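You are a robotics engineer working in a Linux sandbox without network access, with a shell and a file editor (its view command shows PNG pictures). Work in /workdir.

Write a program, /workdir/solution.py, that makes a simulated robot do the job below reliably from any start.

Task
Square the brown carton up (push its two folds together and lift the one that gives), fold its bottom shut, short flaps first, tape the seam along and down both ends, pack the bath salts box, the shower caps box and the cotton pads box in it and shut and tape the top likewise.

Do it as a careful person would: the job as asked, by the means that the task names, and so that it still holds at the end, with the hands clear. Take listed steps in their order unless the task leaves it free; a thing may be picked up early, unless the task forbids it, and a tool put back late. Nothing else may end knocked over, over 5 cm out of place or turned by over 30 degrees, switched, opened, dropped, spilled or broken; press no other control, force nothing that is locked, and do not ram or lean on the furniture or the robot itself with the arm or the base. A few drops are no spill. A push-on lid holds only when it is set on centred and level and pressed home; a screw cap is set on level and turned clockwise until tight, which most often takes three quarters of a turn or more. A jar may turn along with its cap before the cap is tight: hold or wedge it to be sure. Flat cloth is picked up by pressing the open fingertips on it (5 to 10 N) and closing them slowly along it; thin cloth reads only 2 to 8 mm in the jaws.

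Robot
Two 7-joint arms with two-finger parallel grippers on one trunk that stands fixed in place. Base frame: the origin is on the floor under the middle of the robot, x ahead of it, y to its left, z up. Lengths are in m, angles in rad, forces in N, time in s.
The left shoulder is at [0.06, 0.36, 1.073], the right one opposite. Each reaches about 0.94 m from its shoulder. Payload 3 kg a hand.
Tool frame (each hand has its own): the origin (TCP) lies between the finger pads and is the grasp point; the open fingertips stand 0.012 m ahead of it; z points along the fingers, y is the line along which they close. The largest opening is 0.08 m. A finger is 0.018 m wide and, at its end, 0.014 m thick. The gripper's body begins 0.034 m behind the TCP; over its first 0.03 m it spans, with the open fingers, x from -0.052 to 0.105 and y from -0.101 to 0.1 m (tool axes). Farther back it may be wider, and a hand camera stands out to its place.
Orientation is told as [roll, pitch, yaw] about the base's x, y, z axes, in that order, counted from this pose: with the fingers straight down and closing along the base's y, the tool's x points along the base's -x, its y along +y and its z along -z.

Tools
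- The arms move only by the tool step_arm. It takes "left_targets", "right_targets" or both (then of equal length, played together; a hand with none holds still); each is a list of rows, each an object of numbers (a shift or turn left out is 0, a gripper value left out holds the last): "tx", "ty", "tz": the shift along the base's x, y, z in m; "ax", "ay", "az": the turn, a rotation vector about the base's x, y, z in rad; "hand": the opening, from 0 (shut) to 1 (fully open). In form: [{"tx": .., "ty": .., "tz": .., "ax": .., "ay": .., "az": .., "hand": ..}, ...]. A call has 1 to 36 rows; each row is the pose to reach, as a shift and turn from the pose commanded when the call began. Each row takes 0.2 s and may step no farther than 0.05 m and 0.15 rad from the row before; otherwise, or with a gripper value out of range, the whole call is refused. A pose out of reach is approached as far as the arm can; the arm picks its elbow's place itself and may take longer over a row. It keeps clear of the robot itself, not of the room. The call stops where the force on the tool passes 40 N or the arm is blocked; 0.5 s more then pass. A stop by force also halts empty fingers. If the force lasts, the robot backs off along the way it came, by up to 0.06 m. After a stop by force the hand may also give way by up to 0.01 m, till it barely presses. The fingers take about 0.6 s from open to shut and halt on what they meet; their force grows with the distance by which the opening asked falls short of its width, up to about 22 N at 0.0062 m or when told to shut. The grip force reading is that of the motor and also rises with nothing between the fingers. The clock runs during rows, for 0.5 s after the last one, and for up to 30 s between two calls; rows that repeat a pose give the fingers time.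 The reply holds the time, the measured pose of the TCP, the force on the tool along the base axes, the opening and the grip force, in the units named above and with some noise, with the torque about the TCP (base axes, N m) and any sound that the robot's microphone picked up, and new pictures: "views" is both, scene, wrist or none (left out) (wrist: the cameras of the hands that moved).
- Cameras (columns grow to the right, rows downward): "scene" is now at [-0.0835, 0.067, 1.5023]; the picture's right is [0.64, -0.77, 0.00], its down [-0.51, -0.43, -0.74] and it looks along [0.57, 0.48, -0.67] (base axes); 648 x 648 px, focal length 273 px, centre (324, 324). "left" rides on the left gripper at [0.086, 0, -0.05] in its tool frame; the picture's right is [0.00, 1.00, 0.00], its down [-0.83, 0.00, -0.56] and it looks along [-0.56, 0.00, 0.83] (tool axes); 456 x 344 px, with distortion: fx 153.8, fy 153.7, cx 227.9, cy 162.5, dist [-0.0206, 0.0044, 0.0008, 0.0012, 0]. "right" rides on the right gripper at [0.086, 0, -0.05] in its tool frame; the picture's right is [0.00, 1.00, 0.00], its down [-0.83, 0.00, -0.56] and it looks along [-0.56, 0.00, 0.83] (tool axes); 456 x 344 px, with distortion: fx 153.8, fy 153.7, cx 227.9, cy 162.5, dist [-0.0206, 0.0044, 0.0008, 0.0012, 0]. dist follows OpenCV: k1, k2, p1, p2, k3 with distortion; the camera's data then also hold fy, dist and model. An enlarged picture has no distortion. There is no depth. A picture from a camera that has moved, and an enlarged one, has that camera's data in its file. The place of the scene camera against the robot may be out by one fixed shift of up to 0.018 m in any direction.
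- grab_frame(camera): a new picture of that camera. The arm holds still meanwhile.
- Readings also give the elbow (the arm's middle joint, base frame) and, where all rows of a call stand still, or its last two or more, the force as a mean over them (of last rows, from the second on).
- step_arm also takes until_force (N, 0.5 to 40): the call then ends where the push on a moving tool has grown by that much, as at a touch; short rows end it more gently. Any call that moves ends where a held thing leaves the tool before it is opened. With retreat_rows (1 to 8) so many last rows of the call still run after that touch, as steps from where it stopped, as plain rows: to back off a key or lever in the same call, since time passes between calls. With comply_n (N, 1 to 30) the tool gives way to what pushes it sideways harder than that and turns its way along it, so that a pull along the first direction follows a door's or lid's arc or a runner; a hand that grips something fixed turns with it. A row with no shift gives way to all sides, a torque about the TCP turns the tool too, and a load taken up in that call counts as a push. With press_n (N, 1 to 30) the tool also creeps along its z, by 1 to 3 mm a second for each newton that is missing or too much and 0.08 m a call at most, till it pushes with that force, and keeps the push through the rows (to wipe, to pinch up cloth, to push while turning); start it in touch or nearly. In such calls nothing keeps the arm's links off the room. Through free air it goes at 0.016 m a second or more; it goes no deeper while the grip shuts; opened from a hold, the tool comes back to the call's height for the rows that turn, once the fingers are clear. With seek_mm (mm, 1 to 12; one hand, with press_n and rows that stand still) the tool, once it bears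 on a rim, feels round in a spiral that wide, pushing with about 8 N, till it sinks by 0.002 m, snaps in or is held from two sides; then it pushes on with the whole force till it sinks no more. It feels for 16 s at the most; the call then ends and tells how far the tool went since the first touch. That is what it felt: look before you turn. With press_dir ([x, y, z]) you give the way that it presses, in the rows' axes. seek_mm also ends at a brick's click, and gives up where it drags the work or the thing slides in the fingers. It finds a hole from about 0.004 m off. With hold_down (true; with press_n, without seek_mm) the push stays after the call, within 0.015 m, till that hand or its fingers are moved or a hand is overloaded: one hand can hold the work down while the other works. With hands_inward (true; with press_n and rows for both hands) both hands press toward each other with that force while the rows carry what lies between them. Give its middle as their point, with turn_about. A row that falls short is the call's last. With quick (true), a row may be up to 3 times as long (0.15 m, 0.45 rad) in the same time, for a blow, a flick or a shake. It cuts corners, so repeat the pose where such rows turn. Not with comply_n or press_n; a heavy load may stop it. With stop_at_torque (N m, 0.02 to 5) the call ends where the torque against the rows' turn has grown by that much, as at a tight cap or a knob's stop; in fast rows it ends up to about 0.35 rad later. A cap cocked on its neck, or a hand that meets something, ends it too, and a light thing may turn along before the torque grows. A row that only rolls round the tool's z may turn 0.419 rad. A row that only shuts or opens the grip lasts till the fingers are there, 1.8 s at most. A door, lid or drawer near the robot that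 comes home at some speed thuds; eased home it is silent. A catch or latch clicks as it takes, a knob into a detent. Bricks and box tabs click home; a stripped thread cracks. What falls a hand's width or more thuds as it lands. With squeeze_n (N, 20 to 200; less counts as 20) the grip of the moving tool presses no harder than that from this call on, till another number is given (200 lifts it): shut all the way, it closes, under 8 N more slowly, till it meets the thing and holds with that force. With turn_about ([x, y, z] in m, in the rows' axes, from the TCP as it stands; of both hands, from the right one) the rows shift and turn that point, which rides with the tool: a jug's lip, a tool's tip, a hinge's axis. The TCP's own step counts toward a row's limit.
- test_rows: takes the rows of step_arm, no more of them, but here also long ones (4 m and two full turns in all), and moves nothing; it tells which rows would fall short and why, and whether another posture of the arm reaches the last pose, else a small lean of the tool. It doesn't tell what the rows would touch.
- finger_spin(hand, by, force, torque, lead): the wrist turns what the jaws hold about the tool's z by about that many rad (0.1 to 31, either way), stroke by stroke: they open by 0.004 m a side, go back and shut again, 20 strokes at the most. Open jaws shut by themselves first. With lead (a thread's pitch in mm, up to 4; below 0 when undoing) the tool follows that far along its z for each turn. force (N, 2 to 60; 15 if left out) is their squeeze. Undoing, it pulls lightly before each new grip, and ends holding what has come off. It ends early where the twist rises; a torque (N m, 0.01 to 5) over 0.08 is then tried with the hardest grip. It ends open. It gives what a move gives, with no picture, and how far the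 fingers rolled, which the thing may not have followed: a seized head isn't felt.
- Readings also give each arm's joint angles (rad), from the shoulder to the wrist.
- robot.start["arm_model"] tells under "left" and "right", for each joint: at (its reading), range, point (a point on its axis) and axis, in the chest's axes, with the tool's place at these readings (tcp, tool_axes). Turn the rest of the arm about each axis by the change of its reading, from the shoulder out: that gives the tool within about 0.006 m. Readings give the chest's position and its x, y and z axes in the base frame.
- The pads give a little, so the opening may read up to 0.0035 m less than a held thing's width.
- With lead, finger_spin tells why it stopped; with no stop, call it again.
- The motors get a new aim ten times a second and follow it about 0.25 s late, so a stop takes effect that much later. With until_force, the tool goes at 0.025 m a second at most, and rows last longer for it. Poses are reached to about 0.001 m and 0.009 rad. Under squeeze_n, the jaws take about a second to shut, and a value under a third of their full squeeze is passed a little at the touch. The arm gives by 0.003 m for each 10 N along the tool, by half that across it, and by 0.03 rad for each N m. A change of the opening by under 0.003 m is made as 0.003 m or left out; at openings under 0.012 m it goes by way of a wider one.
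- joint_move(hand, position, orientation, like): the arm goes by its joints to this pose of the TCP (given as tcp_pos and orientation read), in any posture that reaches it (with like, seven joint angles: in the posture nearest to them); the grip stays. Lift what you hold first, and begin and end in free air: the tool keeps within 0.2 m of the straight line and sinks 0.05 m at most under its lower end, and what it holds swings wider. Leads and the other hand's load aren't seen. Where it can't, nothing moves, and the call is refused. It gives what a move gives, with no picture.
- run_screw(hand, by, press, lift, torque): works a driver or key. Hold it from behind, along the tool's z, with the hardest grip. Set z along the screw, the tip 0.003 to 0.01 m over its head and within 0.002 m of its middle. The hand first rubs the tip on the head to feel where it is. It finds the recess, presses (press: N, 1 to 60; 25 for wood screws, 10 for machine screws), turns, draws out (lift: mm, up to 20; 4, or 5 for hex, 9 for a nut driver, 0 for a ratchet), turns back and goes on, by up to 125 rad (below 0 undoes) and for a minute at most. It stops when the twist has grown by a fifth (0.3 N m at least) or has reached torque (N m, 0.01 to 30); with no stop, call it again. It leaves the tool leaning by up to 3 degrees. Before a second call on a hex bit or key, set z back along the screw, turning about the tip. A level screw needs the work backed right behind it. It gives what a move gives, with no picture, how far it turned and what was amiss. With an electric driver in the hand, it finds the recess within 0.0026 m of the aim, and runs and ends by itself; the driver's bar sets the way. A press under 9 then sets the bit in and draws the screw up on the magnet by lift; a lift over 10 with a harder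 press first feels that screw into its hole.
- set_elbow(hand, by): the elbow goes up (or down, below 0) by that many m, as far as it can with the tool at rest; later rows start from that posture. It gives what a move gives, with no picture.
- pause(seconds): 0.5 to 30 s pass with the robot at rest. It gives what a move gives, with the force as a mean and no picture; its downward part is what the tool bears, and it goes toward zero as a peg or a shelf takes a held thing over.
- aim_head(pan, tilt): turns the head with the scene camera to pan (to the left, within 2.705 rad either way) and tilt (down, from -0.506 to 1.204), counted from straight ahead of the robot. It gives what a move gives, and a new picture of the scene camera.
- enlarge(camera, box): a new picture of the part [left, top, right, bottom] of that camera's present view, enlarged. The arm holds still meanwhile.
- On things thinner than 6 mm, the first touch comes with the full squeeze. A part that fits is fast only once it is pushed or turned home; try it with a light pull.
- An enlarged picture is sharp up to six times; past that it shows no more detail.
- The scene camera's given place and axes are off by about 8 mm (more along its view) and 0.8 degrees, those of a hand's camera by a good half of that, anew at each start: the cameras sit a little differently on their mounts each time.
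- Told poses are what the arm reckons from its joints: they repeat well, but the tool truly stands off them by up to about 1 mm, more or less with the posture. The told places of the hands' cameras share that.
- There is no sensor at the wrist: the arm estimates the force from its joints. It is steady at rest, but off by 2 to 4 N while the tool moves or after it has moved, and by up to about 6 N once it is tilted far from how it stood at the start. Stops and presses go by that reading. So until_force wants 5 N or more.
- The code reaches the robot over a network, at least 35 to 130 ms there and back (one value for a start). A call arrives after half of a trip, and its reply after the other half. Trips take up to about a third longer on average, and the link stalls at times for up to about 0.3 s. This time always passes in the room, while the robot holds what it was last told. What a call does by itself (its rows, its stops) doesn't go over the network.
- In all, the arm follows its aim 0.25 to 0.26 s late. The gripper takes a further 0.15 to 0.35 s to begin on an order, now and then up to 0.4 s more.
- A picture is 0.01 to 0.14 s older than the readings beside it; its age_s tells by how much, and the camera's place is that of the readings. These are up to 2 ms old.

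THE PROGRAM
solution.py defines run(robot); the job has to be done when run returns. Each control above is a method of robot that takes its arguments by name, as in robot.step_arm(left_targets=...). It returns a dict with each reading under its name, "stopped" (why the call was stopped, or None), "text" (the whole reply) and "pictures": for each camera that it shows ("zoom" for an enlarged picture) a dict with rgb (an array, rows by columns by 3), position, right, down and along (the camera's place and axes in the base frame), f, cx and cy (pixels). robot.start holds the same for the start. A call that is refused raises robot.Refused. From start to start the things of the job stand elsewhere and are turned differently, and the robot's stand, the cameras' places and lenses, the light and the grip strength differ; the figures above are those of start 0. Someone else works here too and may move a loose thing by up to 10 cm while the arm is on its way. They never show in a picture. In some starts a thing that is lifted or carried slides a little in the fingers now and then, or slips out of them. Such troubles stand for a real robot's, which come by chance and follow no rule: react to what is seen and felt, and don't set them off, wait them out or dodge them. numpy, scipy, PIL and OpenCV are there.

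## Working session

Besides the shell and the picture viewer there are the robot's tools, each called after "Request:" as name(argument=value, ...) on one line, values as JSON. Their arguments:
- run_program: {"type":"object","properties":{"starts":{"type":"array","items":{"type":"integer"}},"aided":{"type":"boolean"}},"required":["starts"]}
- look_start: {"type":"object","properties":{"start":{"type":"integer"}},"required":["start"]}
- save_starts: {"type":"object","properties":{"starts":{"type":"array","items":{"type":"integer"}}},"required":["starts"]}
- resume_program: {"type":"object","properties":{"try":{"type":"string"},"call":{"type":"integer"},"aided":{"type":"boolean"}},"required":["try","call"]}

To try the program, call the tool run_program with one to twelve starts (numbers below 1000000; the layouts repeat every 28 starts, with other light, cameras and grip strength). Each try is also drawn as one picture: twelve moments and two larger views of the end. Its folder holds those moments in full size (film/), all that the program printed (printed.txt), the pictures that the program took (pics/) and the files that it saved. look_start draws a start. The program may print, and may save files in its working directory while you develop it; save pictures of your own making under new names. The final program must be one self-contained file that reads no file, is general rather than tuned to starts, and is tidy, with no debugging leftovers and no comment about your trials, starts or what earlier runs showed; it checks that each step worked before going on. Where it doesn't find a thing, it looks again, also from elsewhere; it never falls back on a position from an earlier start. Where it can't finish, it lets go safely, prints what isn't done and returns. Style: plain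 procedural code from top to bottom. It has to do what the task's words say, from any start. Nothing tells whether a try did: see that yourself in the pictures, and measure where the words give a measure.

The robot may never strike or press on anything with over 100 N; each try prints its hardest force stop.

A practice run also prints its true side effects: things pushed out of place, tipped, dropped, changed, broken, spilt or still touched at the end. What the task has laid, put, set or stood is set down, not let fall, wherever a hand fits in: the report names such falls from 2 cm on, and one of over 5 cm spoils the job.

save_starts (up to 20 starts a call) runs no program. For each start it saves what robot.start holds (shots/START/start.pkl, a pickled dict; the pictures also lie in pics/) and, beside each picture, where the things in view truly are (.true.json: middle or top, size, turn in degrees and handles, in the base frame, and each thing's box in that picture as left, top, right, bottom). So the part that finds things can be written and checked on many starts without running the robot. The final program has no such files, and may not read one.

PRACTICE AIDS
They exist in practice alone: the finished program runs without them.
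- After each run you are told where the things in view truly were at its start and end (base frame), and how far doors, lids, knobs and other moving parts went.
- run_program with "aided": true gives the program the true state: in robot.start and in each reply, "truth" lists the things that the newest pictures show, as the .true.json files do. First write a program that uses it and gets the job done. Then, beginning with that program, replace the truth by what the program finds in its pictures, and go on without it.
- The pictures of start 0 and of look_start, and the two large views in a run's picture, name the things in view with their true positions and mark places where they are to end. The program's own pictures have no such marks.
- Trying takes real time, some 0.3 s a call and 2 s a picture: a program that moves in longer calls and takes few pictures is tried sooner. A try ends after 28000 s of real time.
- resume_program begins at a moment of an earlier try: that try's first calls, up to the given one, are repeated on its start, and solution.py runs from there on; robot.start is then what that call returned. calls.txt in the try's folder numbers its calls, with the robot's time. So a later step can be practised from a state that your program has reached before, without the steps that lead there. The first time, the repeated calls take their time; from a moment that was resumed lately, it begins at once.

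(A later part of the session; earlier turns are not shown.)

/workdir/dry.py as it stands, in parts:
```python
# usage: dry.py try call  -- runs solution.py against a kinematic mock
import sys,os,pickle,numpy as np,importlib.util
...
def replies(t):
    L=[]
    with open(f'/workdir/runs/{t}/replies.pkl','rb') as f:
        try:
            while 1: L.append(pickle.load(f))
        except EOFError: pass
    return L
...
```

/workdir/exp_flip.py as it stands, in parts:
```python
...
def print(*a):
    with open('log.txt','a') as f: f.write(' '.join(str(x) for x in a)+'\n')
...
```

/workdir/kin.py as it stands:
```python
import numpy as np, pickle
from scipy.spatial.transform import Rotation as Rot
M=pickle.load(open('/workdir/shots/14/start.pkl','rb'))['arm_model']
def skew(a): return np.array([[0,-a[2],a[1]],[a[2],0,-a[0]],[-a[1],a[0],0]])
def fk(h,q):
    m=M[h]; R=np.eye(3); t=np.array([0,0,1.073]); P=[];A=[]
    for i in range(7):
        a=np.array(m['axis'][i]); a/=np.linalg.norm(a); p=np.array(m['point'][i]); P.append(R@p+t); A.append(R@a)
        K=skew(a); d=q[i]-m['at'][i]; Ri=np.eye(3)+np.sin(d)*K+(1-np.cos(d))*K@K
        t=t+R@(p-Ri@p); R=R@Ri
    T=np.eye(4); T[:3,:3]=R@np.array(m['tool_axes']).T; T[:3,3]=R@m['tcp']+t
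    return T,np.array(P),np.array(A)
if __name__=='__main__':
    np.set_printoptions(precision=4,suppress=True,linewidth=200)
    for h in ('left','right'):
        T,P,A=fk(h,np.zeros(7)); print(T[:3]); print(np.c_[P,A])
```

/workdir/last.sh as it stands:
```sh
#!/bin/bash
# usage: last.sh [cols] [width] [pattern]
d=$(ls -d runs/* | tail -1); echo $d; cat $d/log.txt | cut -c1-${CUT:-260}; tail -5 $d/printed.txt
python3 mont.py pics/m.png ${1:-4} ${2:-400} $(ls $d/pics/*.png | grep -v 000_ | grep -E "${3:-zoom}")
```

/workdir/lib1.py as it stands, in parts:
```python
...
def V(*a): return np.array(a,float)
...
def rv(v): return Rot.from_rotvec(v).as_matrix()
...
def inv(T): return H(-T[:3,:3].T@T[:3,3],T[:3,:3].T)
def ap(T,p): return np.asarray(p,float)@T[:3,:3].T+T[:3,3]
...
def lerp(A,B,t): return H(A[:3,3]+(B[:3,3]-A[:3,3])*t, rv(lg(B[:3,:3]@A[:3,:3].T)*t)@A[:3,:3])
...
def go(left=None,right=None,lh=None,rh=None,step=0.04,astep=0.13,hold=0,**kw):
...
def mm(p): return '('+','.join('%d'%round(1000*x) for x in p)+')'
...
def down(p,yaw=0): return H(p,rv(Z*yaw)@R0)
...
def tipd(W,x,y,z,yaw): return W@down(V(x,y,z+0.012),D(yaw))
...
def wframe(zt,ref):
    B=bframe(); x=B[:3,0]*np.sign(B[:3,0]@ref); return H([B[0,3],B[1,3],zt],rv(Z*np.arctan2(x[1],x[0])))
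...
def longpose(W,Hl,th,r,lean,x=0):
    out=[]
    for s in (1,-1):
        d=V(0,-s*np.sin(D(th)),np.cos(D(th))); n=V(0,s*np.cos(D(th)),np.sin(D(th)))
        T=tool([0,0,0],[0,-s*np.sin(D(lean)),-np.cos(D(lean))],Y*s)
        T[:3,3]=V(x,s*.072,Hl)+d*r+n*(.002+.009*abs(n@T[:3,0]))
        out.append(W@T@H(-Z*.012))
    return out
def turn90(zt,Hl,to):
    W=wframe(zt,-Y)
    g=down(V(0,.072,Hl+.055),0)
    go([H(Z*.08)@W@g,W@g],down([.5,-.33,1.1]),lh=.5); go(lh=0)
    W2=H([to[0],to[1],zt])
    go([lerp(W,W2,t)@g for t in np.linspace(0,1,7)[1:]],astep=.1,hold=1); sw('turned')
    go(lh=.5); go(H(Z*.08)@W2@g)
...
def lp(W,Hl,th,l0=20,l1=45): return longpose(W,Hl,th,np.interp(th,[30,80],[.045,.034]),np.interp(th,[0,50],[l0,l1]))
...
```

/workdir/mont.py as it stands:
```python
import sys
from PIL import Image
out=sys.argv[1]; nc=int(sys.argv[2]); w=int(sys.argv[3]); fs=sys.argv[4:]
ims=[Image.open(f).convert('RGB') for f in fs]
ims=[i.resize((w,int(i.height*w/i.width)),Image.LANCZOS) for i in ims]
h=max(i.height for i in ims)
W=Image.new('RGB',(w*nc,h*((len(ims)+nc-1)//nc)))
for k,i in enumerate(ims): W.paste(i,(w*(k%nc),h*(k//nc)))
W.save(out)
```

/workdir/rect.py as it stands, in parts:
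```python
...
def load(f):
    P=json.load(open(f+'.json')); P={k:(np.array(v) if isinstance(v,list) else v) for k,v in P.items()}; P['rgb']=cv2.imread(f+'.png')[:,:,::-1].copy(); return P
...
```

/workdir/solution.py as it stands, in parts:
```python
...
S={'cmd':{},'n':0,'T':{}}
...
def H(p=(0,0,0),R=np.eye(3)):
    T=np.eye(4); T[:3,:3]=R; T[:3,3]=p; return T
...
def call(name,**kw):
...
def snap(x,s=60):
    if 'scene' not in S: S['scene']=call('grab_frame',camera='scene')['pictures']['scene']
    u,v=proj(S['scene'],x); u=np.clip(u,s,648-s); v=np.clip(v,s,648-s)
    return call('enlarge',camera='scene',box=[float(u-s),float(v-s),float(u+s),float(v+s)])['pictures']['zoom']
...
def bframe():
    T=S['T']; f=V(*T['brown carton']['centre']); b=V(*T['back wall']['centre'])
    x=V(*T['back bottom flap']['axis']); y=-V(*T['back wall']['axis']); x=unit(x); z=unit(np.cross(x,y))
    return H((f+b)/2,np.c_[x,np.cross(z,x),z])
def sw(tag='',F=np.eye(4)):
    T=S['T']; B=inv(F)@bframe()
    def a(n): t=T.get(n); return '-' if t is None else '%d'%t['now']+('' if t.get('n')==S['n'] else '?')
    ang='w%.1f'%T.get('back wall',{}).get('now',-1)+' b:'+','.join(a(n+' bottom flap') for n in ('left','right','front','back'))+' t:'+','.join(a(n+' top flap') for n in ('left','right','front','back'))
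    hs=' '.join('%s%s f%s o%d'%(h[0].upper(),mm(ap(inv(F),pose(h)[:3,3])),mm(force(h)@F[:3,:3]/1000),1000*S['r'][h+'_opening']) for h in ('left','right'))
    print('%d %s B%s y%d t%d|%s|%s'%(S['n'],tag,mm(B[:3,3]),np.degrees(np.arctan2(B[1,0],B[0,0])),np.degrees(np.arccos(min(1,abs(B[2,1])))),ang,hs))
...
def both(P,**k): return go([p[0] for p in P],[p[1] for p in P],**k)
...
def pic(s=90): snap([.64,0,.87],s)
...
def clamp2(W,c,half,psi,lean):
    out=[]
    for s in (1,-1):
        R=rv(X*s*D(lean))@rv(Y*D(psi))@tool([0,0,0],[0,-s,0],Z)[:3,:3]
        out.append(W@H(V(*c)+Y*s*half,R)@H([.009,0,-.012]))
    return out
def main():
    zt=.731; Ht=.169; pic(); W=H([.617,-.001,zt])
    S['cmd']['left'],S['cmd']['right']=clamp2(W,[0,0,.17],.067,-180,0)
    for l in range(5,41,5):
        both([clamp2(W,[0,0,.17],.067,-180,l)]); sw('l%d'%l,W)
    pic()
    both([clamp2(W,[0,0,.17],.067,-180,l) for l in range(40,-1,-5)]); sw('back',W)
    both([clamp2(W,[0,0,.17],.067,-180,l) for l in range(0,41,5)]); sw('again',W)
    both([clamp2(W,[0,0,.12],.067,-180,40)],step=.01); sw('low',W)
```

```bash
cd /workdir && python3 - <<'E'
import pickle
f=open('runs/037_start14/replies.pkl','rb')
for i in range(10):
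    r=pickle.load(f); print(i+1,r['time_s'],r['left_joint angles'],r['right_joint angles'])
    if i==5: print(r['text'][-700:])
s=pickle.load(open('shots/14/start.pkl','rb')); print([j['range'] for j in s['arm_model']['left']['joints']] if 'joints' in s['arm_model']['left'] else s['arm_model']['left'])
E
cat ik.py
```

```text
1 285.6 [-0.525, 0.871, 0.745, 1.96, 1.314, 1.08, -2.616] [0.141, 0.686, -0.014, 1.953, 1.688, 1.515, -2.639]
2 285.6 [-0.525, 0.871, 0.745, 1.96, 1.314, 1.08, -2.616] [0.141, 0.686, -0.014, 1.953, 1.688, 1.515, -2.639]
3 286.5 [-0.506, 0.815, 0.738, 1.979, 1.304, 1.023, -2.58] [0.168, 0.644, -0.03, 1.97, 1.662, 1.44, -2.613]
4 287.2 [-0.483, 0.761, 0.728, 1.995, 1.286, 0.969, -2.534] [0.199, 0.604, -0.045, 1.988, 1.632, 1.36, -2.578]
5 288.0 [-0.456, 0.71, 0.717, 2.011, 1.265, 0.909, -2.491] [0.23, 0.567, -0.061, 2.0, 1.593, 1.281, -2.541]
6 288.9 [-0.419, 0.665, 0.71, 2.023, 1.246, 0.846, -2.442] [0.271, 0.532, -0.068, 2.009, 1.555, 1.201, -2.499]
es: [-0.419, 0.665, 0.71, 2.023, 1.246, 0.846, -2.442]
left_elbow: [0.305, 0.41, 1.283]
right_tcp_pos: [0.6177, -0.0821, 0.8972]
right_orientation: [-0.007, -1.225, 1.583]
right_force: [4.4, -5.4, -0.1]
right_wrist_torque: [0.39, -0.03, 0.46]
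right_opening: 0.08
right_finger_force: 0.1
right_joint angles: [0.271, 0.532, -0.068, 2.009, 1.555, 1.201, -2.499]
right_elbow: [0.2851, -0.304, 1.3028]
left joints allow a turn about the tool's z of: [1.222, -4.538]
right joints allow a turn about the tool's z of: [4.538, -1.047]
chest position: [-0.0002, 0.0001, 1.0729]
chest axes: [[1.0, 0.0, 0.0], [0.0, 1.0, 0.0], [0.0, 0.0, 1.0]]
head pan, tilt: [-0.065, 0.723]
stops so far: 1, the hardest at 60 N
7 289.8 [-0.384, 0.616, 0.693, 2.037, 1.21, 0.792, -2.379] [0.304, 0.503, -0.082, 2.016, 1.508, 1.126, -2.447]
8 290.6 [-0.342, 0.578, 0.67, 2.044, 1.155, 0.744, -2.307] [0.339, 0.476, -0.093, 2.023, 1.456, 1.049, -2.393]
9 291.5 [-0.298, 0.543, 0.646, 2.051, 1.098, 0.696, -2.234] [0.377, 0.454, -0.106, 2.028, 1.389, 0.974, -2.328]
10 292.2 [-0.244, 0.51, 0.611, 2.054, 1.014, 0.656, -2.133] [0.412, 0.438, -0.12, 2.028, 1.314, 0.915, -2.251]
{'at': [0.09076, -0.10542, 0.0761, 2.4213, 0.01047, 0.82467, 0.1583], 'range': [[-2.86234, 2.86234], [-1.72788, 1.72788], [-2.86234, 2.86234], [0.10472, 3.03687], [-2.86234, 2.86234], [-0.57596, 3.12414], [-3.64774, 2.07694]], 'point': [[0.06, 0.36, 0.0], [0.06, 0.36, 0.0], [0.0269, 0.363, 0.3142], [0.1078, 0.3493, 0.3229], [0.4415, 0.2949, 0.123], [0.4415, 0.2949, 0.123], [0.5285, 0.2809, 0.0161]], 'axis': [[0.0, 0.0, -1.0], [0.0907, 0.9959, 0.0], [0.1047, -0.0095, -0.9945], [0.1658, 0.9861, 0.008], [-0.7255, 0.1164, 0.6783], [0.1587, 0.9873, 0.0002], [-0.0006, -0.0001, 1.0]], 'slides': [False, False, False, False, False, False, False], 'tcp': [0.5285, 0.2809, -0.0839], 'tool_axes': [[-1.0, 0.0011, -0.0006], [0.0011, 1.0, 0.0001], [0.0006, 0.0001, -1.0]]}
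import numpy as np
from kin import fk,M
from scipy.spatial.transform import Rotation as Rot
np.set_printoptions(precision=2,suppress=True,linewidth=200)
def ik(h,T,q=None,it=150):
    rg=np.array(M[h]['range']); mid=rg.mean(1); half=(rg[:,1]-rg[:,0])/2
    q=np.array(M[h]['at'] if q is None else q,float)
    for k in range(it):
        C,P,A=fk(h,q); e=np.r_[T[:3,3]-C[:3,3],0.3*Rot.from_matrix(T[:3,:3]@C[:3,:3].T).as_rotvec()]
        J=np.r_[np.cross(A,C[:3,3]-P).T,0.3*A.T]
        Ji=J.T@np.linalg.inv(J@J.T+1e-4*np.eye(6))
        m=half-abs(q-mid); g=-np.sign(q-mid)*np.clip(0.7-m,0,1)
        dq=Ji@e+(np.eye(7)-Ji@J)@g*(0.2 if k<it-10 else 0)
        dq*=min(1,0.2/max(abs(dq).max(),1e-9)); q=np.clip(q+dq,rg[:,0],rg[:,1])
    return q,np.linalg.norm(e),(half-abs(q-mid)).min(),P
def path(h,Ts,q=None,tag=''):
    for i,T in enumerate(Ts):
        q,e,m,P=ik(h,T,q,it=150 if i==0 else 60)
        print(tag,h[0],i,'q',q,'err %.3f margin %.2f'%(e,m),'elbow',P[3],'wrist',P[5])
    return q
```

```bash
cd /workdir && sed -n 179,184p runs/036_start14/calls.txt; sed -n 179,183p runs/035_start14/calls.txt; python3 - <<'E'
s=open('solution.py').read()
s=s[:s.index('def main')]+'''def main():
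    zt=.731; Ht=.169; pic(); W=H([.617,-.001,zt])
    S['cmd']['left'],S['cmd']['right']=clamp2(W,[0,0,.17],.067,-180,0)
    call('pause',seconds=6); sw('wait',W)
    for l in list(range(12,25,1))+[30,40]:
        both([clamp2(W,[0,0,.17],.067,-180,l)],astep=.05); sw('l%d'%l,W)
        if l==16: snap([.62,0,.9],50)
        if bframe()[2,3]<.8: break
    pic()
'''
open('solution.py','w').write(s)
E
```

```text
179 279.3 s step_arm
180 285.5 s step_arm
181 285.6 s enlarge
182 287.9 s step_arm
183 289.4 s step_arm
184 289.5 s enlarge
179 278.6 s step_arm
180 284.8 s step_arm
181 284.8 s enlarge
182 287.3 s step_arm
183 287.4 s enlarge
```

Request:
resume_program(try="036_start14", call=181, aided=true)

```text
start 14: the program ran to its end; ended at 299 s after 12 calls; force stops 0; side effects: supply carton back top is still touched; supply carton front top is still touched; picture: runs/038_start14/film.png
truly, at the start (base frame, m): brown carton middle [0.659, -0.011, 0.733], turned -91.0 degrees; bath salts box middle [0.495, 0.181, 0.756], turned -110.0 degrees; brown carton inside top [0.617, -0.01, 0.805], turned -91.0 degrees; shower caps box middle [0.786, 0.263, 0.747], turned 165.0 degrees; cotton pads box middle [0.651, 0.192, 0.758], turned 157.0 degrees; brown carton back bottom flap middle [0.574, -0.15, 0.742], turned to 0.0 degrees (shut 90.0, open 0.0); brown carton back wall middle [0.658, -0.151, 0.742], turned to 178.0 degrees (shut 90.0, open 0.0); brown carton back top flap middle [0.741, -0.152, 0.742], turned to 0.0 degrees (shut 90.0, open 0.0); brown carton front bottom flap middle [0.575, -0.01, 0.733], turned to 0.0 degrees (shut 90.0, open 0.0); brown carton left bottom flap middle [0.579, 0.025, 0.739], turned to 0.0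 degrees (shut 90.0, open 0.0); brown carton left wall middle [0.659, 0.024, 0.739], turned to 2.0 degrees (shut 90.0, open 0.0); brown carton front top flap middle [0.743, -0.012, 0.733], turned to 0.0 degrees (shut 90.0, open 0.0); brown carton left top flap middle [0.739, 0.024, 0.739], turned to 0.0 degrees (shut 90.0, open 0.0); red tape gun middle [0.761, -0.449, 0.76], turned 25.0 degrees
truly, at the end (base frame, m): brown carton middle [0.62, -0.073, 0.781], turned -180.0 degrees; bath salts box middle [0.498, 0.521, 0.756], turned 180.0 degrees; shower caps box middle [0.699, 0.52, 0.747], turned -180.0 degrees; cotton pads box middle [0.601, 0.52, 0.758], turned -180.0 degrees; brown carton front top flap middle [0.62, -0.07, 0.865], turned to 5.0 degrees (shut 90.0, open 0.0); brown carton back top flap middle [0.613, 0.067, 0.865], turned to 5.1 degrees (shut 90.0, open 0.0); brown carton back wall middle [0.613, 0.071, 0.781], turned to 92.7 degrees (shut 90.0, open 0.0); brown carton left top flap middle [0.724, -0.001, 0.861], turned to 0.1 degrees (shut 90.0, open 0.0); brown carton right top flap middle [0.51, -0.001, 0.861], turned to -0.1 degrees (shut 90.0, open 0.0); brown carton front bottom flap middle [0.62, -0.037, 0.733], turned to 90.2 degrees (shut 90.0, open 0.0); brown carton back bottom flap middle [0.613, 0.035, 0.733], turned to 90.3 degrees (shut 90.0, open 0.0); brown carton left wall middle [0.724, -0.001, 0.781], turned to 87.3 degrees (shut 90.0, open 0.0); brown carton right wall middle [0.51, -0.001, 0.781], turned to 87.3 degrees (shut 90.0, open 0.0); brown carton left bottom flap middle [0.688, -0.003, 0.737], turned to 90.0 degrees (shut 90.0, open 0.0); leaflet middle [0.995, -0.017, 0.864], turned -86.0 degrees; red tape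 gun middle [0.763, -0.448, 0.76], turned 25.0 degrees
truly, parts that move: brown carton back bottom flap turns from 90 (shut) to 0 (open) degrees: 0 at the start, 0 to 90.3 on the way, 90.3 at the end; brown carton back wall turns from 90 (shut) to 0 (open) degrees: 178 at the start, 92.7 to 178 on the way, 92.7 at the end; brown carton back top flap turns from 90 (shut) to 0 (open) degrees: 0 at the start, 0 to 5.1 on the way, 5.1 at the end; brown carton front bottom flap turns from 90 (shut) to 0 (open) degrees: 0 at the start, 0 to 90.3 on the way, 90.2 at the end; brown carton left bottom flap turns from 90 (shut) to 0 (open) degrees: 0 at the start, 0 to 90 on the way, 90 at the end; brown carton left wall turns from 90 (shut) to 0 (open) degrees: 2 at the start, 2 to 87.3 on the way, 87.3 at the end; brown carton front top flap turns from 90 (shut) to 0 (open) degrees: 0 at the start, 0 to 5 on the way, 5 at the end; brown carton left top flap turns from 90 (shut) to 0 (open) degrees: 0 at the start, 0 to 0.1 on the way, 0.1 at the end
```

```bash
cd /workdir && CUT=170 ./last.sh 4 400
```

```text
runs/038_start14
3 wait B(2,0,158) y180 t0|w92.7 b:90,90,90,90 t:0,0,1,0|L(2,85,160) f(-3,11,1) o80 R(3,-85,160) f(6,-14,-4) o80
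4 l12 B(2,0,158) y180 t0|w92.7 b:90,90,90,90 t:0,0,1,0|L(2,87,163) f(-4,12,1) o80 R(3,-87,163) f(6,-14,-2) o80
5 l13 B(2,0,158) y180 t0|w92.7 b:90,90,90,90 t:0,0,1,0|L(2,87,164) f(-4,12,1) o80 R(2,-87,163) f(4,-14,-2) o80
6 l14 B(2,0,158) y180 t0|w92.7 b:90,90,90,90 t:0,0,1,0|L(2,87,163) f(-4,13,1) o80 R(2,-87,164) f(4,-14,-2) o80
7 l15 B(2,0,158) y180 t0|w92.7 b:90,90,90,90 t:0,0,1,0|L(2,87,164) f(-4,12,0) o80 R(3,-87,164) f(6,-13,-2) o80
8 l16 B(2,0,158) y180 t0|w92.7 b:90,90,90,90 t:0,0,1,0|L(2,87,164) f(-4,12,0) o80 R(3,-87,164) f(5,-14,-4) o80
10 l17 B(2,0,158) y180 t0|w92.7 b:90,90,90,90 t:0,0,1,0|L(2,88,164) f(-4,12,0) o80 R(3,-87,164) f(6,-13,0) o80
11 l18 B(0,0,50) y180 t0|w92.7 b:90,90,90,90 t:0,0,5,5|L(1,81,165) f(-3,2,1) o80 R(0,-81,164) f(3,-3,-1) o80
```

```bash
cd /workdir && ls runs/038_start14/pics/*.png; python3 - <<'E'
import cv2,glob,numpy as np
f=sorted(glob.glob('runs/038_start14/pics/*zoom.png'))[-2]
a=cv2.imread(f); a=(255*(a/255.)**.6).astype('uint8')
cv2.imwrite('pics/m.png',cv2.resize(a,None,fx=1.5,fy=1.5,interpolation=cv2.INTER_CUBIC))
E
```

```text
runs/038_start14/pics/232_zoom.png
runs/038_start14/pics/233_scene.png
runs/038_start14/pics/234_zoom.png
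runs/038_start14/pics/241_zoom.png
runs/038_start14/pics/244_zoom.png
```

View /workdir/pics/m.png

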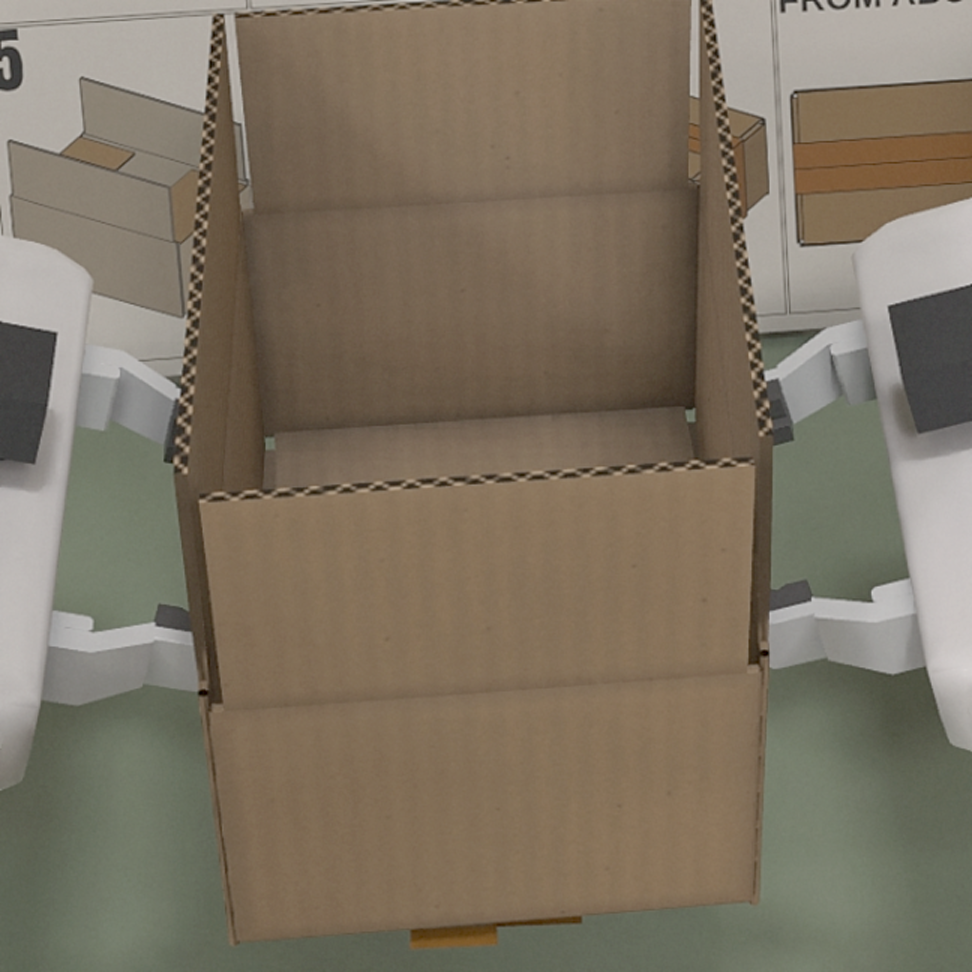

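```bash
cd /workdir && python3 - <<'E'
s=open('solution.py').read()
s=s[:s.index('def main')]+'''def main():
    zt=.731; Ht=.169; pic(); W=H([.617,-.001,zt])
    S['cmd']['left'],S['cmd']['right']=clamp2(W,[0,0,.17],.067,-180,0)
    for z,l in ((.16,0),(.14,0),(.125,0),(.12,10),(.11,16),(.11,18),(.105,21),(.1,30),(.085,40)):
        both([clamp2(W,[0,0,z],.067,-180,l)],step=.01,astep=.05); sw('l%d'%l,W)
        if bframe()[2,3]<.785: break
'''
open('solution.py','w').write(s)
E
```

```text
(no output)
```

Request:
resume_program(try="036_start14", call=181, aided=true)

```text
start 14: the program ran to its end; ended at 292 s after 8 calls; force stops 0; side effects: supply carton back top is still touched; supply carton front top is still touched; picture: runs/039_start14/film.png
truly, at the start (base frame, m): brown carton middle [0.659, -0.011, 0.733], turned -91.0 degrees; bath salts box middle [0.495, 0.181, 0.756], turned -110.0 degrees; brown carton inside top [0.617, -0.01, 0.805], turned -91.0 degrees; shower caps box middle [0.786, 0.263, 0.747], turned 165.0 degrees; cotton pads box middle [0.651, 0.192, 0.758], turned 157.0 degrees; brown carton back bottom flap middle [0.574, -0.15, 0.742], turned to 0.0 degrees (shut 90.0, open 0.0); brown carton back wall middle [0.658, -0.151, 0.742], turned to 178.0 degrees (shut 90.0, open 0.0); brown carton back top flap middle [0.741, -0.152, 0.742], turned to 0.0 degrees (shut 90.0, open 0.0); brown carton front bottom flap middle [0.575, -0.01, 0.733], turned to 0.0 degrees (shut 90.0, open 0.0); brown carton left bottom flap middle [0.579, 0.025, 0.739], turned to 0.0 degrees (shut 90.0, open 0.0); brown carton left wall middle [0.659, 0.024, 0.739], turned to 2.0 degrees (shut 90.0, open 0.0); brown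 carton front top flap middle [0.743, -0.012, 0.733], turned to 0.0 degrees (shut 90.0, open 0.0); brown carton left top flap middle [0.739, 0.024, 0.739], turned to 0.0 degrees (shut 90.0, open 0.0); red tape gun middle [0.761, -0.449, 0.76], turned 25.0 degrees
truly, at the end (base frame, m): brown carton middle [0.622, -0.074, 0.781], turned -180.0 degrees; bath salts box middle [0.498, 0.521, 0.756], turned 180.0 degrees; shower caps box middle [0.699, 0.52, 0.747], turned -180.0 degrees; cotton pads box middle [0.601, 0.52, 0.758], turned -180.0 degrees; brown carton back top flap middle [0.615, 0.067, 0.865], turned to 4.0 degrees (shut 90.0, open 0.0); brown carton front top flap middle [0.622, -0.07, 0.865], turned to 5.9 degrees (shut 90.0, open 0.0); brown carton back wall middle [0.615, 0.07, 0.781], turned to 92.8 degrees (shut 90.0, open 0.0); brown carton front bottom flap middle [0.622, -0.038, 0.733], turned to 90.2 degrees (shut 90.0, open 0.0); brown carton back bottom flap middle [0.615, 0.034, 0.733], turned to 90.3 degrees (shut 90.0, open 0.0); brown carton right top flap middle [0.511, -0.003, 0.861], turned to -0.0 degrees (shut 90.0, open 0.0); brown carton left top flap middle [0.725, -0.001, 0.861], turned to -0.0 degrees (shut 90.0, open 0.0); brown carton right wall middle [0.511, -0.002, 0.781], turned to 87.3 degrees (shut 90.0, open 0.0); brown carton left wall middle [0.725, -0.001, 0.781], turned to 87.3 degrees (shut 90.0, open 0.0); brown carton left bottom flap middle [0.689, -0.003, 0.737], turned to 90.0 degrees (shut 90.0, open 0.0); brown carton right bottom flap middle [0.547, -0.001, 0.737], turned to 90.0 degrees (shut 90.0, open 0.0); leaflet middle [0.995, -0.017, 0.864], turned -86.0 degrees
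truly, parts that move: brown carton back bottom flap turns from 90 (shut) to 0 (open) degrees: 0 at the start, 0 to 90.3 on the way, 90.3 at the end; brown carton back wall turns from 90 (shut) to 0 (open) degrees: 178 at the start, 92.7 to 178 on the way, 92.8 at the end; brown carton back top flap turns from 90 (shut) to 0 (open) degrees: 0 at the start, 0 to 4 on the way, 4 at the end; brown carton front bottom flap turns from 90 (shut) to 0 (open) degrees: 0 at the start, 0 to 90.3 on the way, 90.2 at the end; brown carton left bottom flap turns from 90 (shut) to 0 (open) degrees: 0 at the start, 0 to 90 on the way, 90 at the end; brown carton left wall turns from 90 (shut) to 0 (open) degrees: 2 at the start, 2 to 87.3 on the way, 87.3 at the end; brown carton front top flap turns from 90 (shut) to 0 (open) degrees: 0 at the start, 0 to 5.9 on the way, 5.9 at the end; brown carton left top flap turns from 90 (shut) to 0 (open) degrees: 0 at the start, 0 to 0 on the way, -0 at the end
```

```bash
cd /workdir && CUT=170 ./last.sh 4 400
```

```text
runs/039_start14
3 l0 B(2,0,148) y180 t0|w92.7 b:90,90,90,90 t:0,0,1,0|L(2,85,151) f(-5,10,1) o80 R(2,-85,151) f(5,-14,-2) o80
4 l0 B(2,0,128) y180 t0|w92.7 b:90,90,90,90 t:0,0,1,0|L(2,86,130) f(-4,12,2) o80 R(2,-85,130) f(5,-14,-2) o80
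5 l0 B(2,0,112) y180 t0|w92.7 b:90,90,90,90 t:0,0,1,0|L(1,85,115) f(-3,13,1) o80 R(2,-85,115) f(5,-17,-1) o80
6 l10 B(2,0,108) y180 t0|w92.7 b:90,90,90,90 t:0,0,1,0|L(2,87,112) f(-2,11,0) o80 R(2,-86,113) f(6,-14,-2) o80
7 l16 B(2,0,98) y180 t0|w92.7 b:90,90,90,90 t:0,0,1,0|L(2,87,105) f(-2,11,1) o80 R(2,-88,105) f(6,-13,-2) o80
8 l18 B(2,-1,50) y180 t0|w92.8 b:90,90,90,90 t:0,0,5,4|L(1,86,106) f(-2,11,1) o80 R(1,-87,106) f(3,-11,-1) o80
```

```bash
cd /workdir; cat lib1.py > solution.py; cat >> solution.py <<'E'
def bx(tag,W):
    print(S['n'],tag,[(mm(ap(inv(W),S['T'][n]['centre'])),int(S['T'][n]['yaw']),S['T'][n]['tilt']) for n in ('bath salts box','shower caps box','cotton pads box')],S['r']['left_force'],S['r']['left_opening'])
def main():
    zt=.731; pic(); W=wframe(zt,X); Hl=.098; Hs=.094
    for name,h,x,off,yaw,ztip in (('bath salts box',.05,-.052,.011,-180,.057),('shower caps box',.032,-.052,.011,-180,.081),('cotton pads box',.054,.048,.008,0,.057)):
        t=S['T'][name]; p=V(t['centre'][0]+off*-1,t['centre'][1],zt+h-.011+.012)
        go([down(p+Z*.2),down(p+Z*.04)],lh=1); go(down(p),step=.015); go(lh=0,squeeze_n=20)
        e=tipd(W,x-np.sign(x)*off,0,ztip,yaw)
        go([down(p+Z*.22),tipd(W,0,.25,.25,yaw/2),H(Z*(.23-ztip))@e],hold=2); bx('over',W)
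        go(H(Z*.05)@e,step=.025); go(e,step=.01,hold=1); bx('in',W); sw('',W); pic()
        go(lh=.8); go(H(Z*.15)@e,step=.02); bx('out',W); sw('',W)
        go([tipd(W,0,.25,.25,yaw/2),down([.6,.5,1.0])]); pic()
    def q(th): return longpose(W,Hl,th,.047,max(15,-th+8))
    both([[H([0,s*.08,.05])@T for s,T in zip((1,-1),q(-62))],q(-62)],lh=1,rh=1); sw('under',W); pic()
    for top in (10,25,40):
        both([q(a) for a in range(-50,top+1,15)],step=.012); sw('up%d'%top,W)
        both([q(-50)]); sw('rest',W)
E
python3 dry.py 036_start14 191 2>/dev/null | tail -12
```

```text
dry ok 44 calls
```

Request:
resume_program(try="036_start14", call=191, aided=true)

```text
start 14: the program ran to its end; ended at 396 s after 43 calls; force stops 0; side effects: none; picture: runs/040_start14/film.png
truly, at the start (base frame, m): brown carton middle [0.659, -0.011, 0.733], turned -91.0 degrees; bath salts box middle [0.495, 0.181, 0.756], turned -110.0 degrees; brown carton inside top [0.617, -0.01, 0.805], turned -91.0 degrees; shower caps box middle [0.786, 0.263, 0.747], turned 165.0 degrees; cotton pads box middle [0.651, 0.192, 0.758], turned 157.0 degrees; brown carton back bottom flap middle [0.574, -0.15, 0.742], turned to 0.0 degrees (shut 90.0, open 0.0); brown carton back wall middle [0.658, -0.151, 0.742], turned to 178.0 degrees (shut 90.0, open 0.0); brown carton back top flap middle [0.741, -0.152, 0.742], turned to 0.0 degrees (shut 90.0, open 0.0); brown carton front bottom flap middle [0.575, -0.01, 0.733], turned to 0.0 degrees (shut 90.0, open 0.0); brown carton left bottom flap middle [0.579, 0.025, 0.739], turned to 0.0 degrees (shut 90.0, open 0.0); brown carton left wall middle [0.659, 0.024, 0.739], turned to 2.0 degrees (shut 90.0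, open 0.0); brown carton front top flap middle [0.743, -0.012, 0.733], turned to 0.0 degrees (shut 90.0, open 0.0); brown carton left top flap middle [0.739, 0.024, 0.739], turned to 0.0 degrees (shut 90.0, open 0.0); red tape gun middle [0.761, -0.449, 0.76], turned 25.0 degrees
truly, at the end (base frame, m): brown carton middle [0.623, -0.074, 0.781], turned 180.0 degrees; shower caps box middle [0.568, -0.003, 0.805], turned 0.0 degrees; cotton pads box middle [0.669, -0.005, 0.766], turned -180.0 degrees; brown carton back top flap middle [0.617, 0.066, 0.865], turned to 5.4 degrees (shut 90.0, open 0.0); brown carton front top flap middle [0.623, -0.071, 0.865], turned to 5.3 degrees (shut 90.0, open 0.0); brown carton back wall middle [0.617, 0.069, 0.781], turned to 92.8 degrees (shut 90.0, open 0.0); brown carton front bottom flap middle [0.623, -0.038, 0.733], turned to 90.2 degrees (shut 90.0, open 0.0); brown carton back bottom flap middle [0.617, 0.034, 0.733], turned to 90.0 degrees (shut 90.0, open 0.0); brown carton left top flap middle [0.727, -0.002, 0.861], turned to 0.1 degrees (shut 90.0, open 0.0); brown carton right top flap middle [0.513, -0.002, 0.861], turned to -0.1 degrees (shut 90.0, open 0.0); brown carton right wall middle [0.513, -0.002, 0.781], turned to 87.2 degrees (shut 90.0, open 0.0); brown carton left wall middle [0.727, -0.002, 0.781], turned to 87.2 degrees (shut 90.0, open 0.0); brown carton left bottom flap middle [0.691, -0.004, 0.737], turned to 89.8 degrees (shut 90.0, open 0.0); red tape gun middle [0.763, -0.448, 0.76], turned 25.0 degrees; leaflet middle [0.995, -0.017, 0.864], turned -86.0 degrees
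truly, parts that move: brown carton back bottom flap turns from 90 (shut) to 0 (open) degrees: 0 at the start, 0 to 90.3 on the way, 90 at the end; brown carton back wall turns from 90 (shut) to 0 (open) degrees: 178 at the start, 92.7 to 178 on the way, 92.8 at the end; brown carton back top flap turns from 90 (shut) to 0 (open) degrees: 0 at the start, -88.9 to 39.4 on the way, 5.4 at the end; brown carton front bottom flap turns from 90 (shut) to 0 (open) degrees: 0 at the start, 0 to 90.3 on the way, 90.2 at the end; brown carton left bottom flap turns from 90 (shut) to 0 (open) degrees: 0 at the start, 0 to 90 on the way, 89.8 at the end; brown carton left wall turns from 90 (shut) to 0 (open) degrees: 2 at the start, 2 to 87.3 on the way, 87.2 at the end; brown carton front top flap turns from 90 (shut) to 0 (open) degrees: 0 at the start, -87.9 to 38.7 on the way, 5.3 at the end; brown carton left top flap turns from 90 (shut) to 0 (open) degrees: 0 at the start, 0 to 0.1 on the way, 0.1 at the end
```

```bash
cd /workdir && CUT=170 ./last.sh 5 380
```

```text
runs/040_start14
6 over [('(-52,0,216)', 0, 0), ('(79,522,16)', -180, 0), ('(-19,522,27)', -180, 0)] [-1.4, 1.6, -1.1] 0.0491
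8 in [('(-51,-2,50)', 0, 0), ('(79,522,16)', -180, 0), ('(-19,522,27)', -180, 0)] [-1.9, -1.2, 11.7] 0.0491
8  B(0,0,50) y180 t0|w92.8 b:90,90?,90,90 t:0,0,-68,-63|L(-40,-2,76) f(-2,-1,12) o49 R(0,-254,259) f(3,0,0) o80
11 out [('(-51,-3,33)', 0, 0), ('(79,522,16)', -180, 0), ('(-19,522,27)', -180, 0)] [-1.1, 0.0, -0.4] 0.064
11  B(0,0,50) y180 t0|w92.8 b:89,89,90,90 t:0,0,-45,-45|L(-41,0,219) f(-1,0,0) o64 R(0,-254,259) f(3,0,0) o80
17 over [('(-51,-3,33)', 0, 0), ('(-53,-1,225)', 0, 0), ('(-19,522,27)', -180, 0)] [-1.5, 0.2, 0.4] 0.0503
19 in [('(-51,-3,33)', 0, 0), ('(-52,0,76)', 0, 0), ('(-19,522,27)', -180, 0)] [-2.7, -0.8, -0.1] 0.0503
19  B(0,0,50) y180 t0|w92.8 b:89,89?,90,90 t:0,0,-45,-45|L(-41,0,93) f(-3,-1,0) o50 R(0,-254,259) f(2,-1,0) o80
22 out [('(-51,-3,33)', 0, 0), ('(-52,0,74)', 0, 0), ('(-19,522,27)', -180, 0)] [-0.8, -0.7, 1.0] 0.0644
22  B(0,0,50) y180 t0|w92.8 b:89,89?,90,90 t:0,0,-45,-45|L(-41,0,242) f(-1,-1,1) o64 R(0,-254,259) f(2,-2,0) o80
28 over [('(-51,-3,33)', 0, 0), ('(-52,0,74)', 0, 0), ('(47,0,215)', -180, 0)] [-0.5, 0.6, -1.7] 0.0523
30 in [('(-51,-3,33)', 0, 0), ('(-52,0,74)', 0, 0), ('(49,-2,49)', -180, 0)] [-1.9, -1.0, 11.4] 0.0523
30  B(0,0,50) y180 t0|w92.8 b:89,89?,90,90 t:0,0,-66,-64|L(41,-2,76) f(-2,-1,11) o52 R(0,-254,260) f(3,0,0) o80
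33 out [('(-51,-3,33)', 0, 0), ('(-52,0,74)', 0, 0), ('(49,-3,35)', -180, 0)] [-2.2, 0.9, 0.3] 0.0644
33  B(0,0,50) y180 t0|w92.8 b:89,89?,90,90 t:0,0,-45,-45|L(40,0,219) f(-2,1,0) o64 R(0,-254,259) f(2,0,0) o80
36 under B(0,0,50) y180 t0|w92.8 b:89,89?,90,90 t:0,0,-45,-45|L(0,129,114) f(-2,1,1) o80 R(0,-130,115) f(3,-2,-1) o80
38 up10 B(0,0,50) y180 t0|w92.8 b:89,89?,90,90 t:0,0,7,9|L(0,77,158) f(-1,2,1) o80 R(0,-78,158) f(2,-2,0) o80
39 rest B(0,0,50) y180 t0|w92.8 b:89,89?,90,90 t:0,0,-9,-8|L(0,124,126) f(-4,1,2) o80 R(0,-126,126) f(3,-1,0) o80
40 up25 B(0,0,50) y180 t0|w92.8 b:89,89?,90,90 t:0,0,23,24|L(0,64,156) f(-2,2,0) o80 R(0,-64,156) f(2,-4,0) o80
41 rest B(0,0,50) y180 t0|w92.8 b:89,89?,90,90 t:0,0,5,5|L(0,124,126) f(-2,2,1) o80 R(0,-125,126) f(5,-3,-1) o80
42 up40 B(0,-1,50) y180 t0|w92.8 b:89,89?,90,90 t:0,0,38,39|L(0,51,150) f(0,4,2) o80 R(0,-52,150) f(0,-4,0) o80
43 rest B(0,-1,50) y180 t0|w92.8 b:89,89?,90,90 t:0,0,5,5|L(0,125,126) f(-1,0,1) o80 R(0,-125,126) f(3,-2,-2) o80
```

View /workdir/pics/m.png

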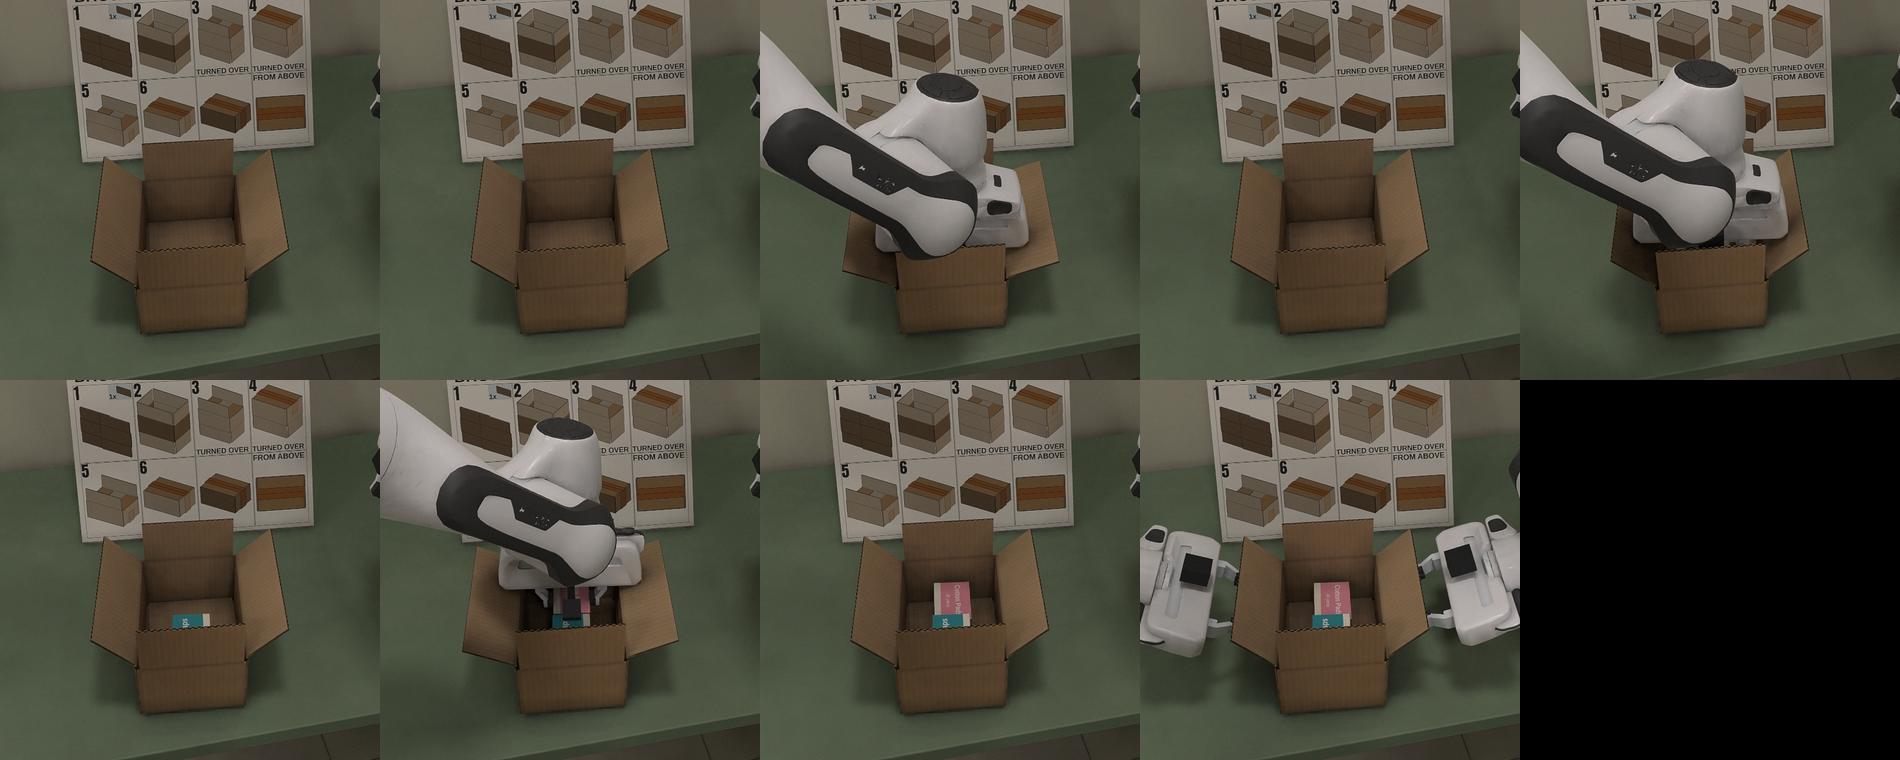

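```bash
cd /workdir && cp solution.py exp_pack.py; cat lib1.py > solution.py; cat >> solution.py <<'E'
def main():
    zt=.731; pic(); W=wframe(zt,X); Hl=.098; Hs=.094
    g=down(V(0,.075,Hl+.055),0)
    go([H([0,.1,.1])@W@g,H(Z*.08)@W@g,W@g],down([.5,-.33,1.1]),lh=.6); go(lh=0,squeeze_n=200); sw('grip',W)
    W2=H([.62,0,zt],rv(-Z*np.pi/2))
    go([lerp(W,W2,t)@g for t in np.linspace(0,1,7)[1:]],astep=.1,hold=1); sw('turned')
    go(lh=.5); go(H(Z*.08)@W2@g)
    W=wframe(zt,Y)
    def two(x,z,z2): return tipd(W,x,0,Hs+z,-90),tipd(W,-x,0,Hs+z2,-90)
    both([two(.2,.12,.12),two(.18,.05,.05)],lh=1,rh=1); sw('ready',W); pic()
    both([two(x,z,z) for x,z in ((.15,.05),(.125,.045),(.122,.02),(.122,.002))],step=.01); sw('flat',W)
    both([two(.122,-.006,-.016)],step=.01,hold=1); sw('over',W); pic(); call('pause',seconds=9)
    both([two(.122,.09,.09)],step=.02,hold=2); sw('rest',W)
    turn90(zt,Hl,(.62,0)); pic()
    W=wframe(zt,X)
    go([tipd(W,0,.035,Hs+.12,-90),tipd(W,0,.035,Hs+.055,-90)],[H([0,-.08,.08])@lp(W,Hl,0)[1],lp(W,Hl,-25)[1]],lh=1,rh=1); sw('over',W)
    go(tipd(W,0,.035,Hs-.008,-90),step=.012); sw('held',W); pic()
    for th in (20,45,70,96):
        go(None,[lp(W,Hl,th-12)[1],lp(W,Hl,th)[1]],step=.012); sw('R%d'%th,W)
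        if th in (45,96): pic()
    go([tipd(W,0,.035,Hs+.1,-90),H([0,.03,.06])@lp(W,Hl,-25)[0],lp(W,Hl,-25)[0]]); sw('Lout',W)
    for th in (20,45,70,96):
        go([lp(W,Hl,th-12)[0],lp(W,Hl,th)[0]],step=.012); sw('L%d'%th,W)
    pic(); call('pause',seconds=6)
    both([[H([0,s*.06,.1])@T for s,T in zip((1,-1),lp(W,Hl,90))]],step=.02); sw('rest',W); pic()
E
python3 dry.py 040_start14 230 2>/dev/null | tail -12
```

```text
call 14 right margin -4.00 row 7 [ 0.488  1.728  0.01   0.105 -0.012  2.107 -1.092] [ 0.742 -0.002  0.927]
call 15 left margin -3.47 row 12 [ 1.505  1.512 -1.729  1.406  1.538  1.736  2.077] [ 0.62  -0.074  0.964]
call 15 right margin -6.19 row 12 [0.016 1.728 0.028 0.105 0.824 3.124 0.861] [ 0.5  -0.33  1.1 ]
call 16 left margin -3.45 row 0 [ 1.526  1.56  -1.6    1.443  1.564  1.601  2.077] [ 0.62  -0.074  0.884]
call 17 left margin -3.16 row 0 [ 1.548  1.55  -1.591  1.471  1.553  1.592  2.077] [ 0.614 -0.072  0.884]
call 22 right margin -6.20 row 0 [-0.082  1.728 -0.048  0.105  0.892  3.124  0.732] [ 0.509 -0.318  1.09 ]
call 25 right margin -4.81 row 1 [ 0.056  1.728 -0.131  0.105  0.927  2.383 -0.601] [ 0.62  -0.09   0.883]
call 26 right margin -4.69 row 0 [ 0.099  1.728 -0.079  0.105  0.991  2.286 -0.574] [ 0.62  -0.067  0.881]
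call 28 right margin -4.48 row 0 [ 0.142  1.728 -0.034  0.105  1.054  2.143 -0.576] [ 0.62  -0.052  0.861]
call 29 right margin -4.41 row 0 [ 0.142  1.728 -0.053  0.105  1.048  2.098 -0.579] [ 0.62  -0.049  0.849]
call 38 right margin -4.86 row 5 [ 0.085  1.728 -0.008  0.105  1.13   2.252 -0.502] [ 0.62  -0.108  0.946]
dry ok 40 calls
```

Request:
resume_program(try="040_start14", call=230, aided=true)

```text
start 14: the program ran to its end; ended at 454 s after 38 calls; force stops 0; side effects: none; picture: runs/041_start14/film.png
truly, at the start (base frame, m): brown carton middle [0.659, -0.011, 0.733], turned -91.0 degrees; bath salts box middle [0.495, 0.181, 0.756], turned -110.0 degrees; brown carton inside top [0.617, -0.01, 0.805], turned -91.0 degrees; shower caps box middle [0.786, 0.263, 0.747], turned 165.0 degrees; cotton pads box middle [0.651, 0.192, 0.758], turned 157.0 degrees; brown carton back bottom flap middle [0.574, -0.15, 0.742], turned to 0.0 degrees (shut 90.0, open 0.0); brown carton back wall middle [0.658, -0.151, 0.742], turned to 178.0 degrees (shut 90.0, open 0.0); brown carton back top flap middle [0.741, -0.152, 0.742], turned to 0.0 degrees (shut 90.0, open 0.0); brown carton front bottom flap middle [0.575, -0.01, 0.733], turned to 0.0 degrees (shut 90.0, open 0.0); brown carton left bottom flap middle [0.579, 0.025, 0.739], turned to 0.0 degrees (shut 90.0, open 0.0); brown carton left wall middle [0.659, 0.024, 0.739], turned to 2.0 degrees (shut 90.0, open 0.0); brown carton front top flap middle [0.743, -0.012, 0.733], turned to 0.0 degrees (shut 90.0, open 0.0); brown carton left top flap middle [0.739, 0.024, 0.739], turned to 0.0 degrees (shut 90.0, open 0.0); red tape gun middle [0.761, -0.449, 0.76], turned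 25.0 degrees
truly, at the end (base frame, m): brown carton middle [0.619, -0.072, 0.781], turned -178.0 degrees; shower caps box middle [0.561, -0.003, 0.804], turned 3.0 degrees; cotton pads box middle [0.662, -0.001, 0.765], turned -178.0 degrees; brown carton front top flap middle [0.618, -0.044, 0.851], turned to 52.1 degrees (shut 90.0, open 0.0); brown carton back top flap middle [0.608, 0.043, 0.852], turned to 51.1 degrees (shut 90.0, open 0.0); brown carton back wall middle [0.607, 0.071, 0.781], turned to 92.8 degrees (shut 90.0, open 0.0); brown carton left top flap middle [0.684, 0.0, 0.826], turned to 88.7 degrees (shut 90.0, open 0.0); brown carton right top flap middle [0.542, -0.002, 0.826], turned to 88.6 degrees (shut 90.0, open 0.0); brown carton left wall middle [0.72, 0.003, 0.781], turned to 87.2 degrees (shut 90.0, open 0.0); brown carton right wall middle [0.506, -0.004, 0.781], turned to 87.2 degrees (shut 90.0, open 0.0); leaflet middle [0.995, -0.017, 0.864], turned -86.0 degrees; red tape gun middle [0.763, -0.448, 0.76], turned 25.0 degrees
truly, parts that move: brown carton back bottom flap turns from 90 (shut) to 0 (open) degrees: 0 at the start, 0 to 90 on the way, 90 at the end; brown carton back wall turns from 90 (shut) to 0 (open) degrees: 178 at the start, 92.8 to 178 on the way, 92.8 at the end; brown carton back top flap turns from 90 (shut) to 0 (open) degrees: 0 at the start, -64.3 to 89.5 on the way, 51.1 at the end; brown carton front bottom flap turns from 90 (shut) to 0 (open) degrees: 0 at the start, 0 to 90.2 on the way, 90 at the end; brown carton left bottom flap turns from 90 (shut) to 0 (open) degrees: 0 at the start, 0 to 90 on the way, 89.7 at the end; brown carton left wall turns from 90 (shut) to 0 (open) degrees: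 2 at the start, 2 to 87.2 on the way, 87.2 at the end; brown carton front top flap turns from 90 (shut) to 0 (open) degrees: 0 at the start, -68.4 to 89.5 on the way, 52.1 at the end; brown carton left top flap turns from 90 (shut) to 0 (open) degrees: 0 at the start, 0 to 116.6 on the way, 88.7 at the end
```

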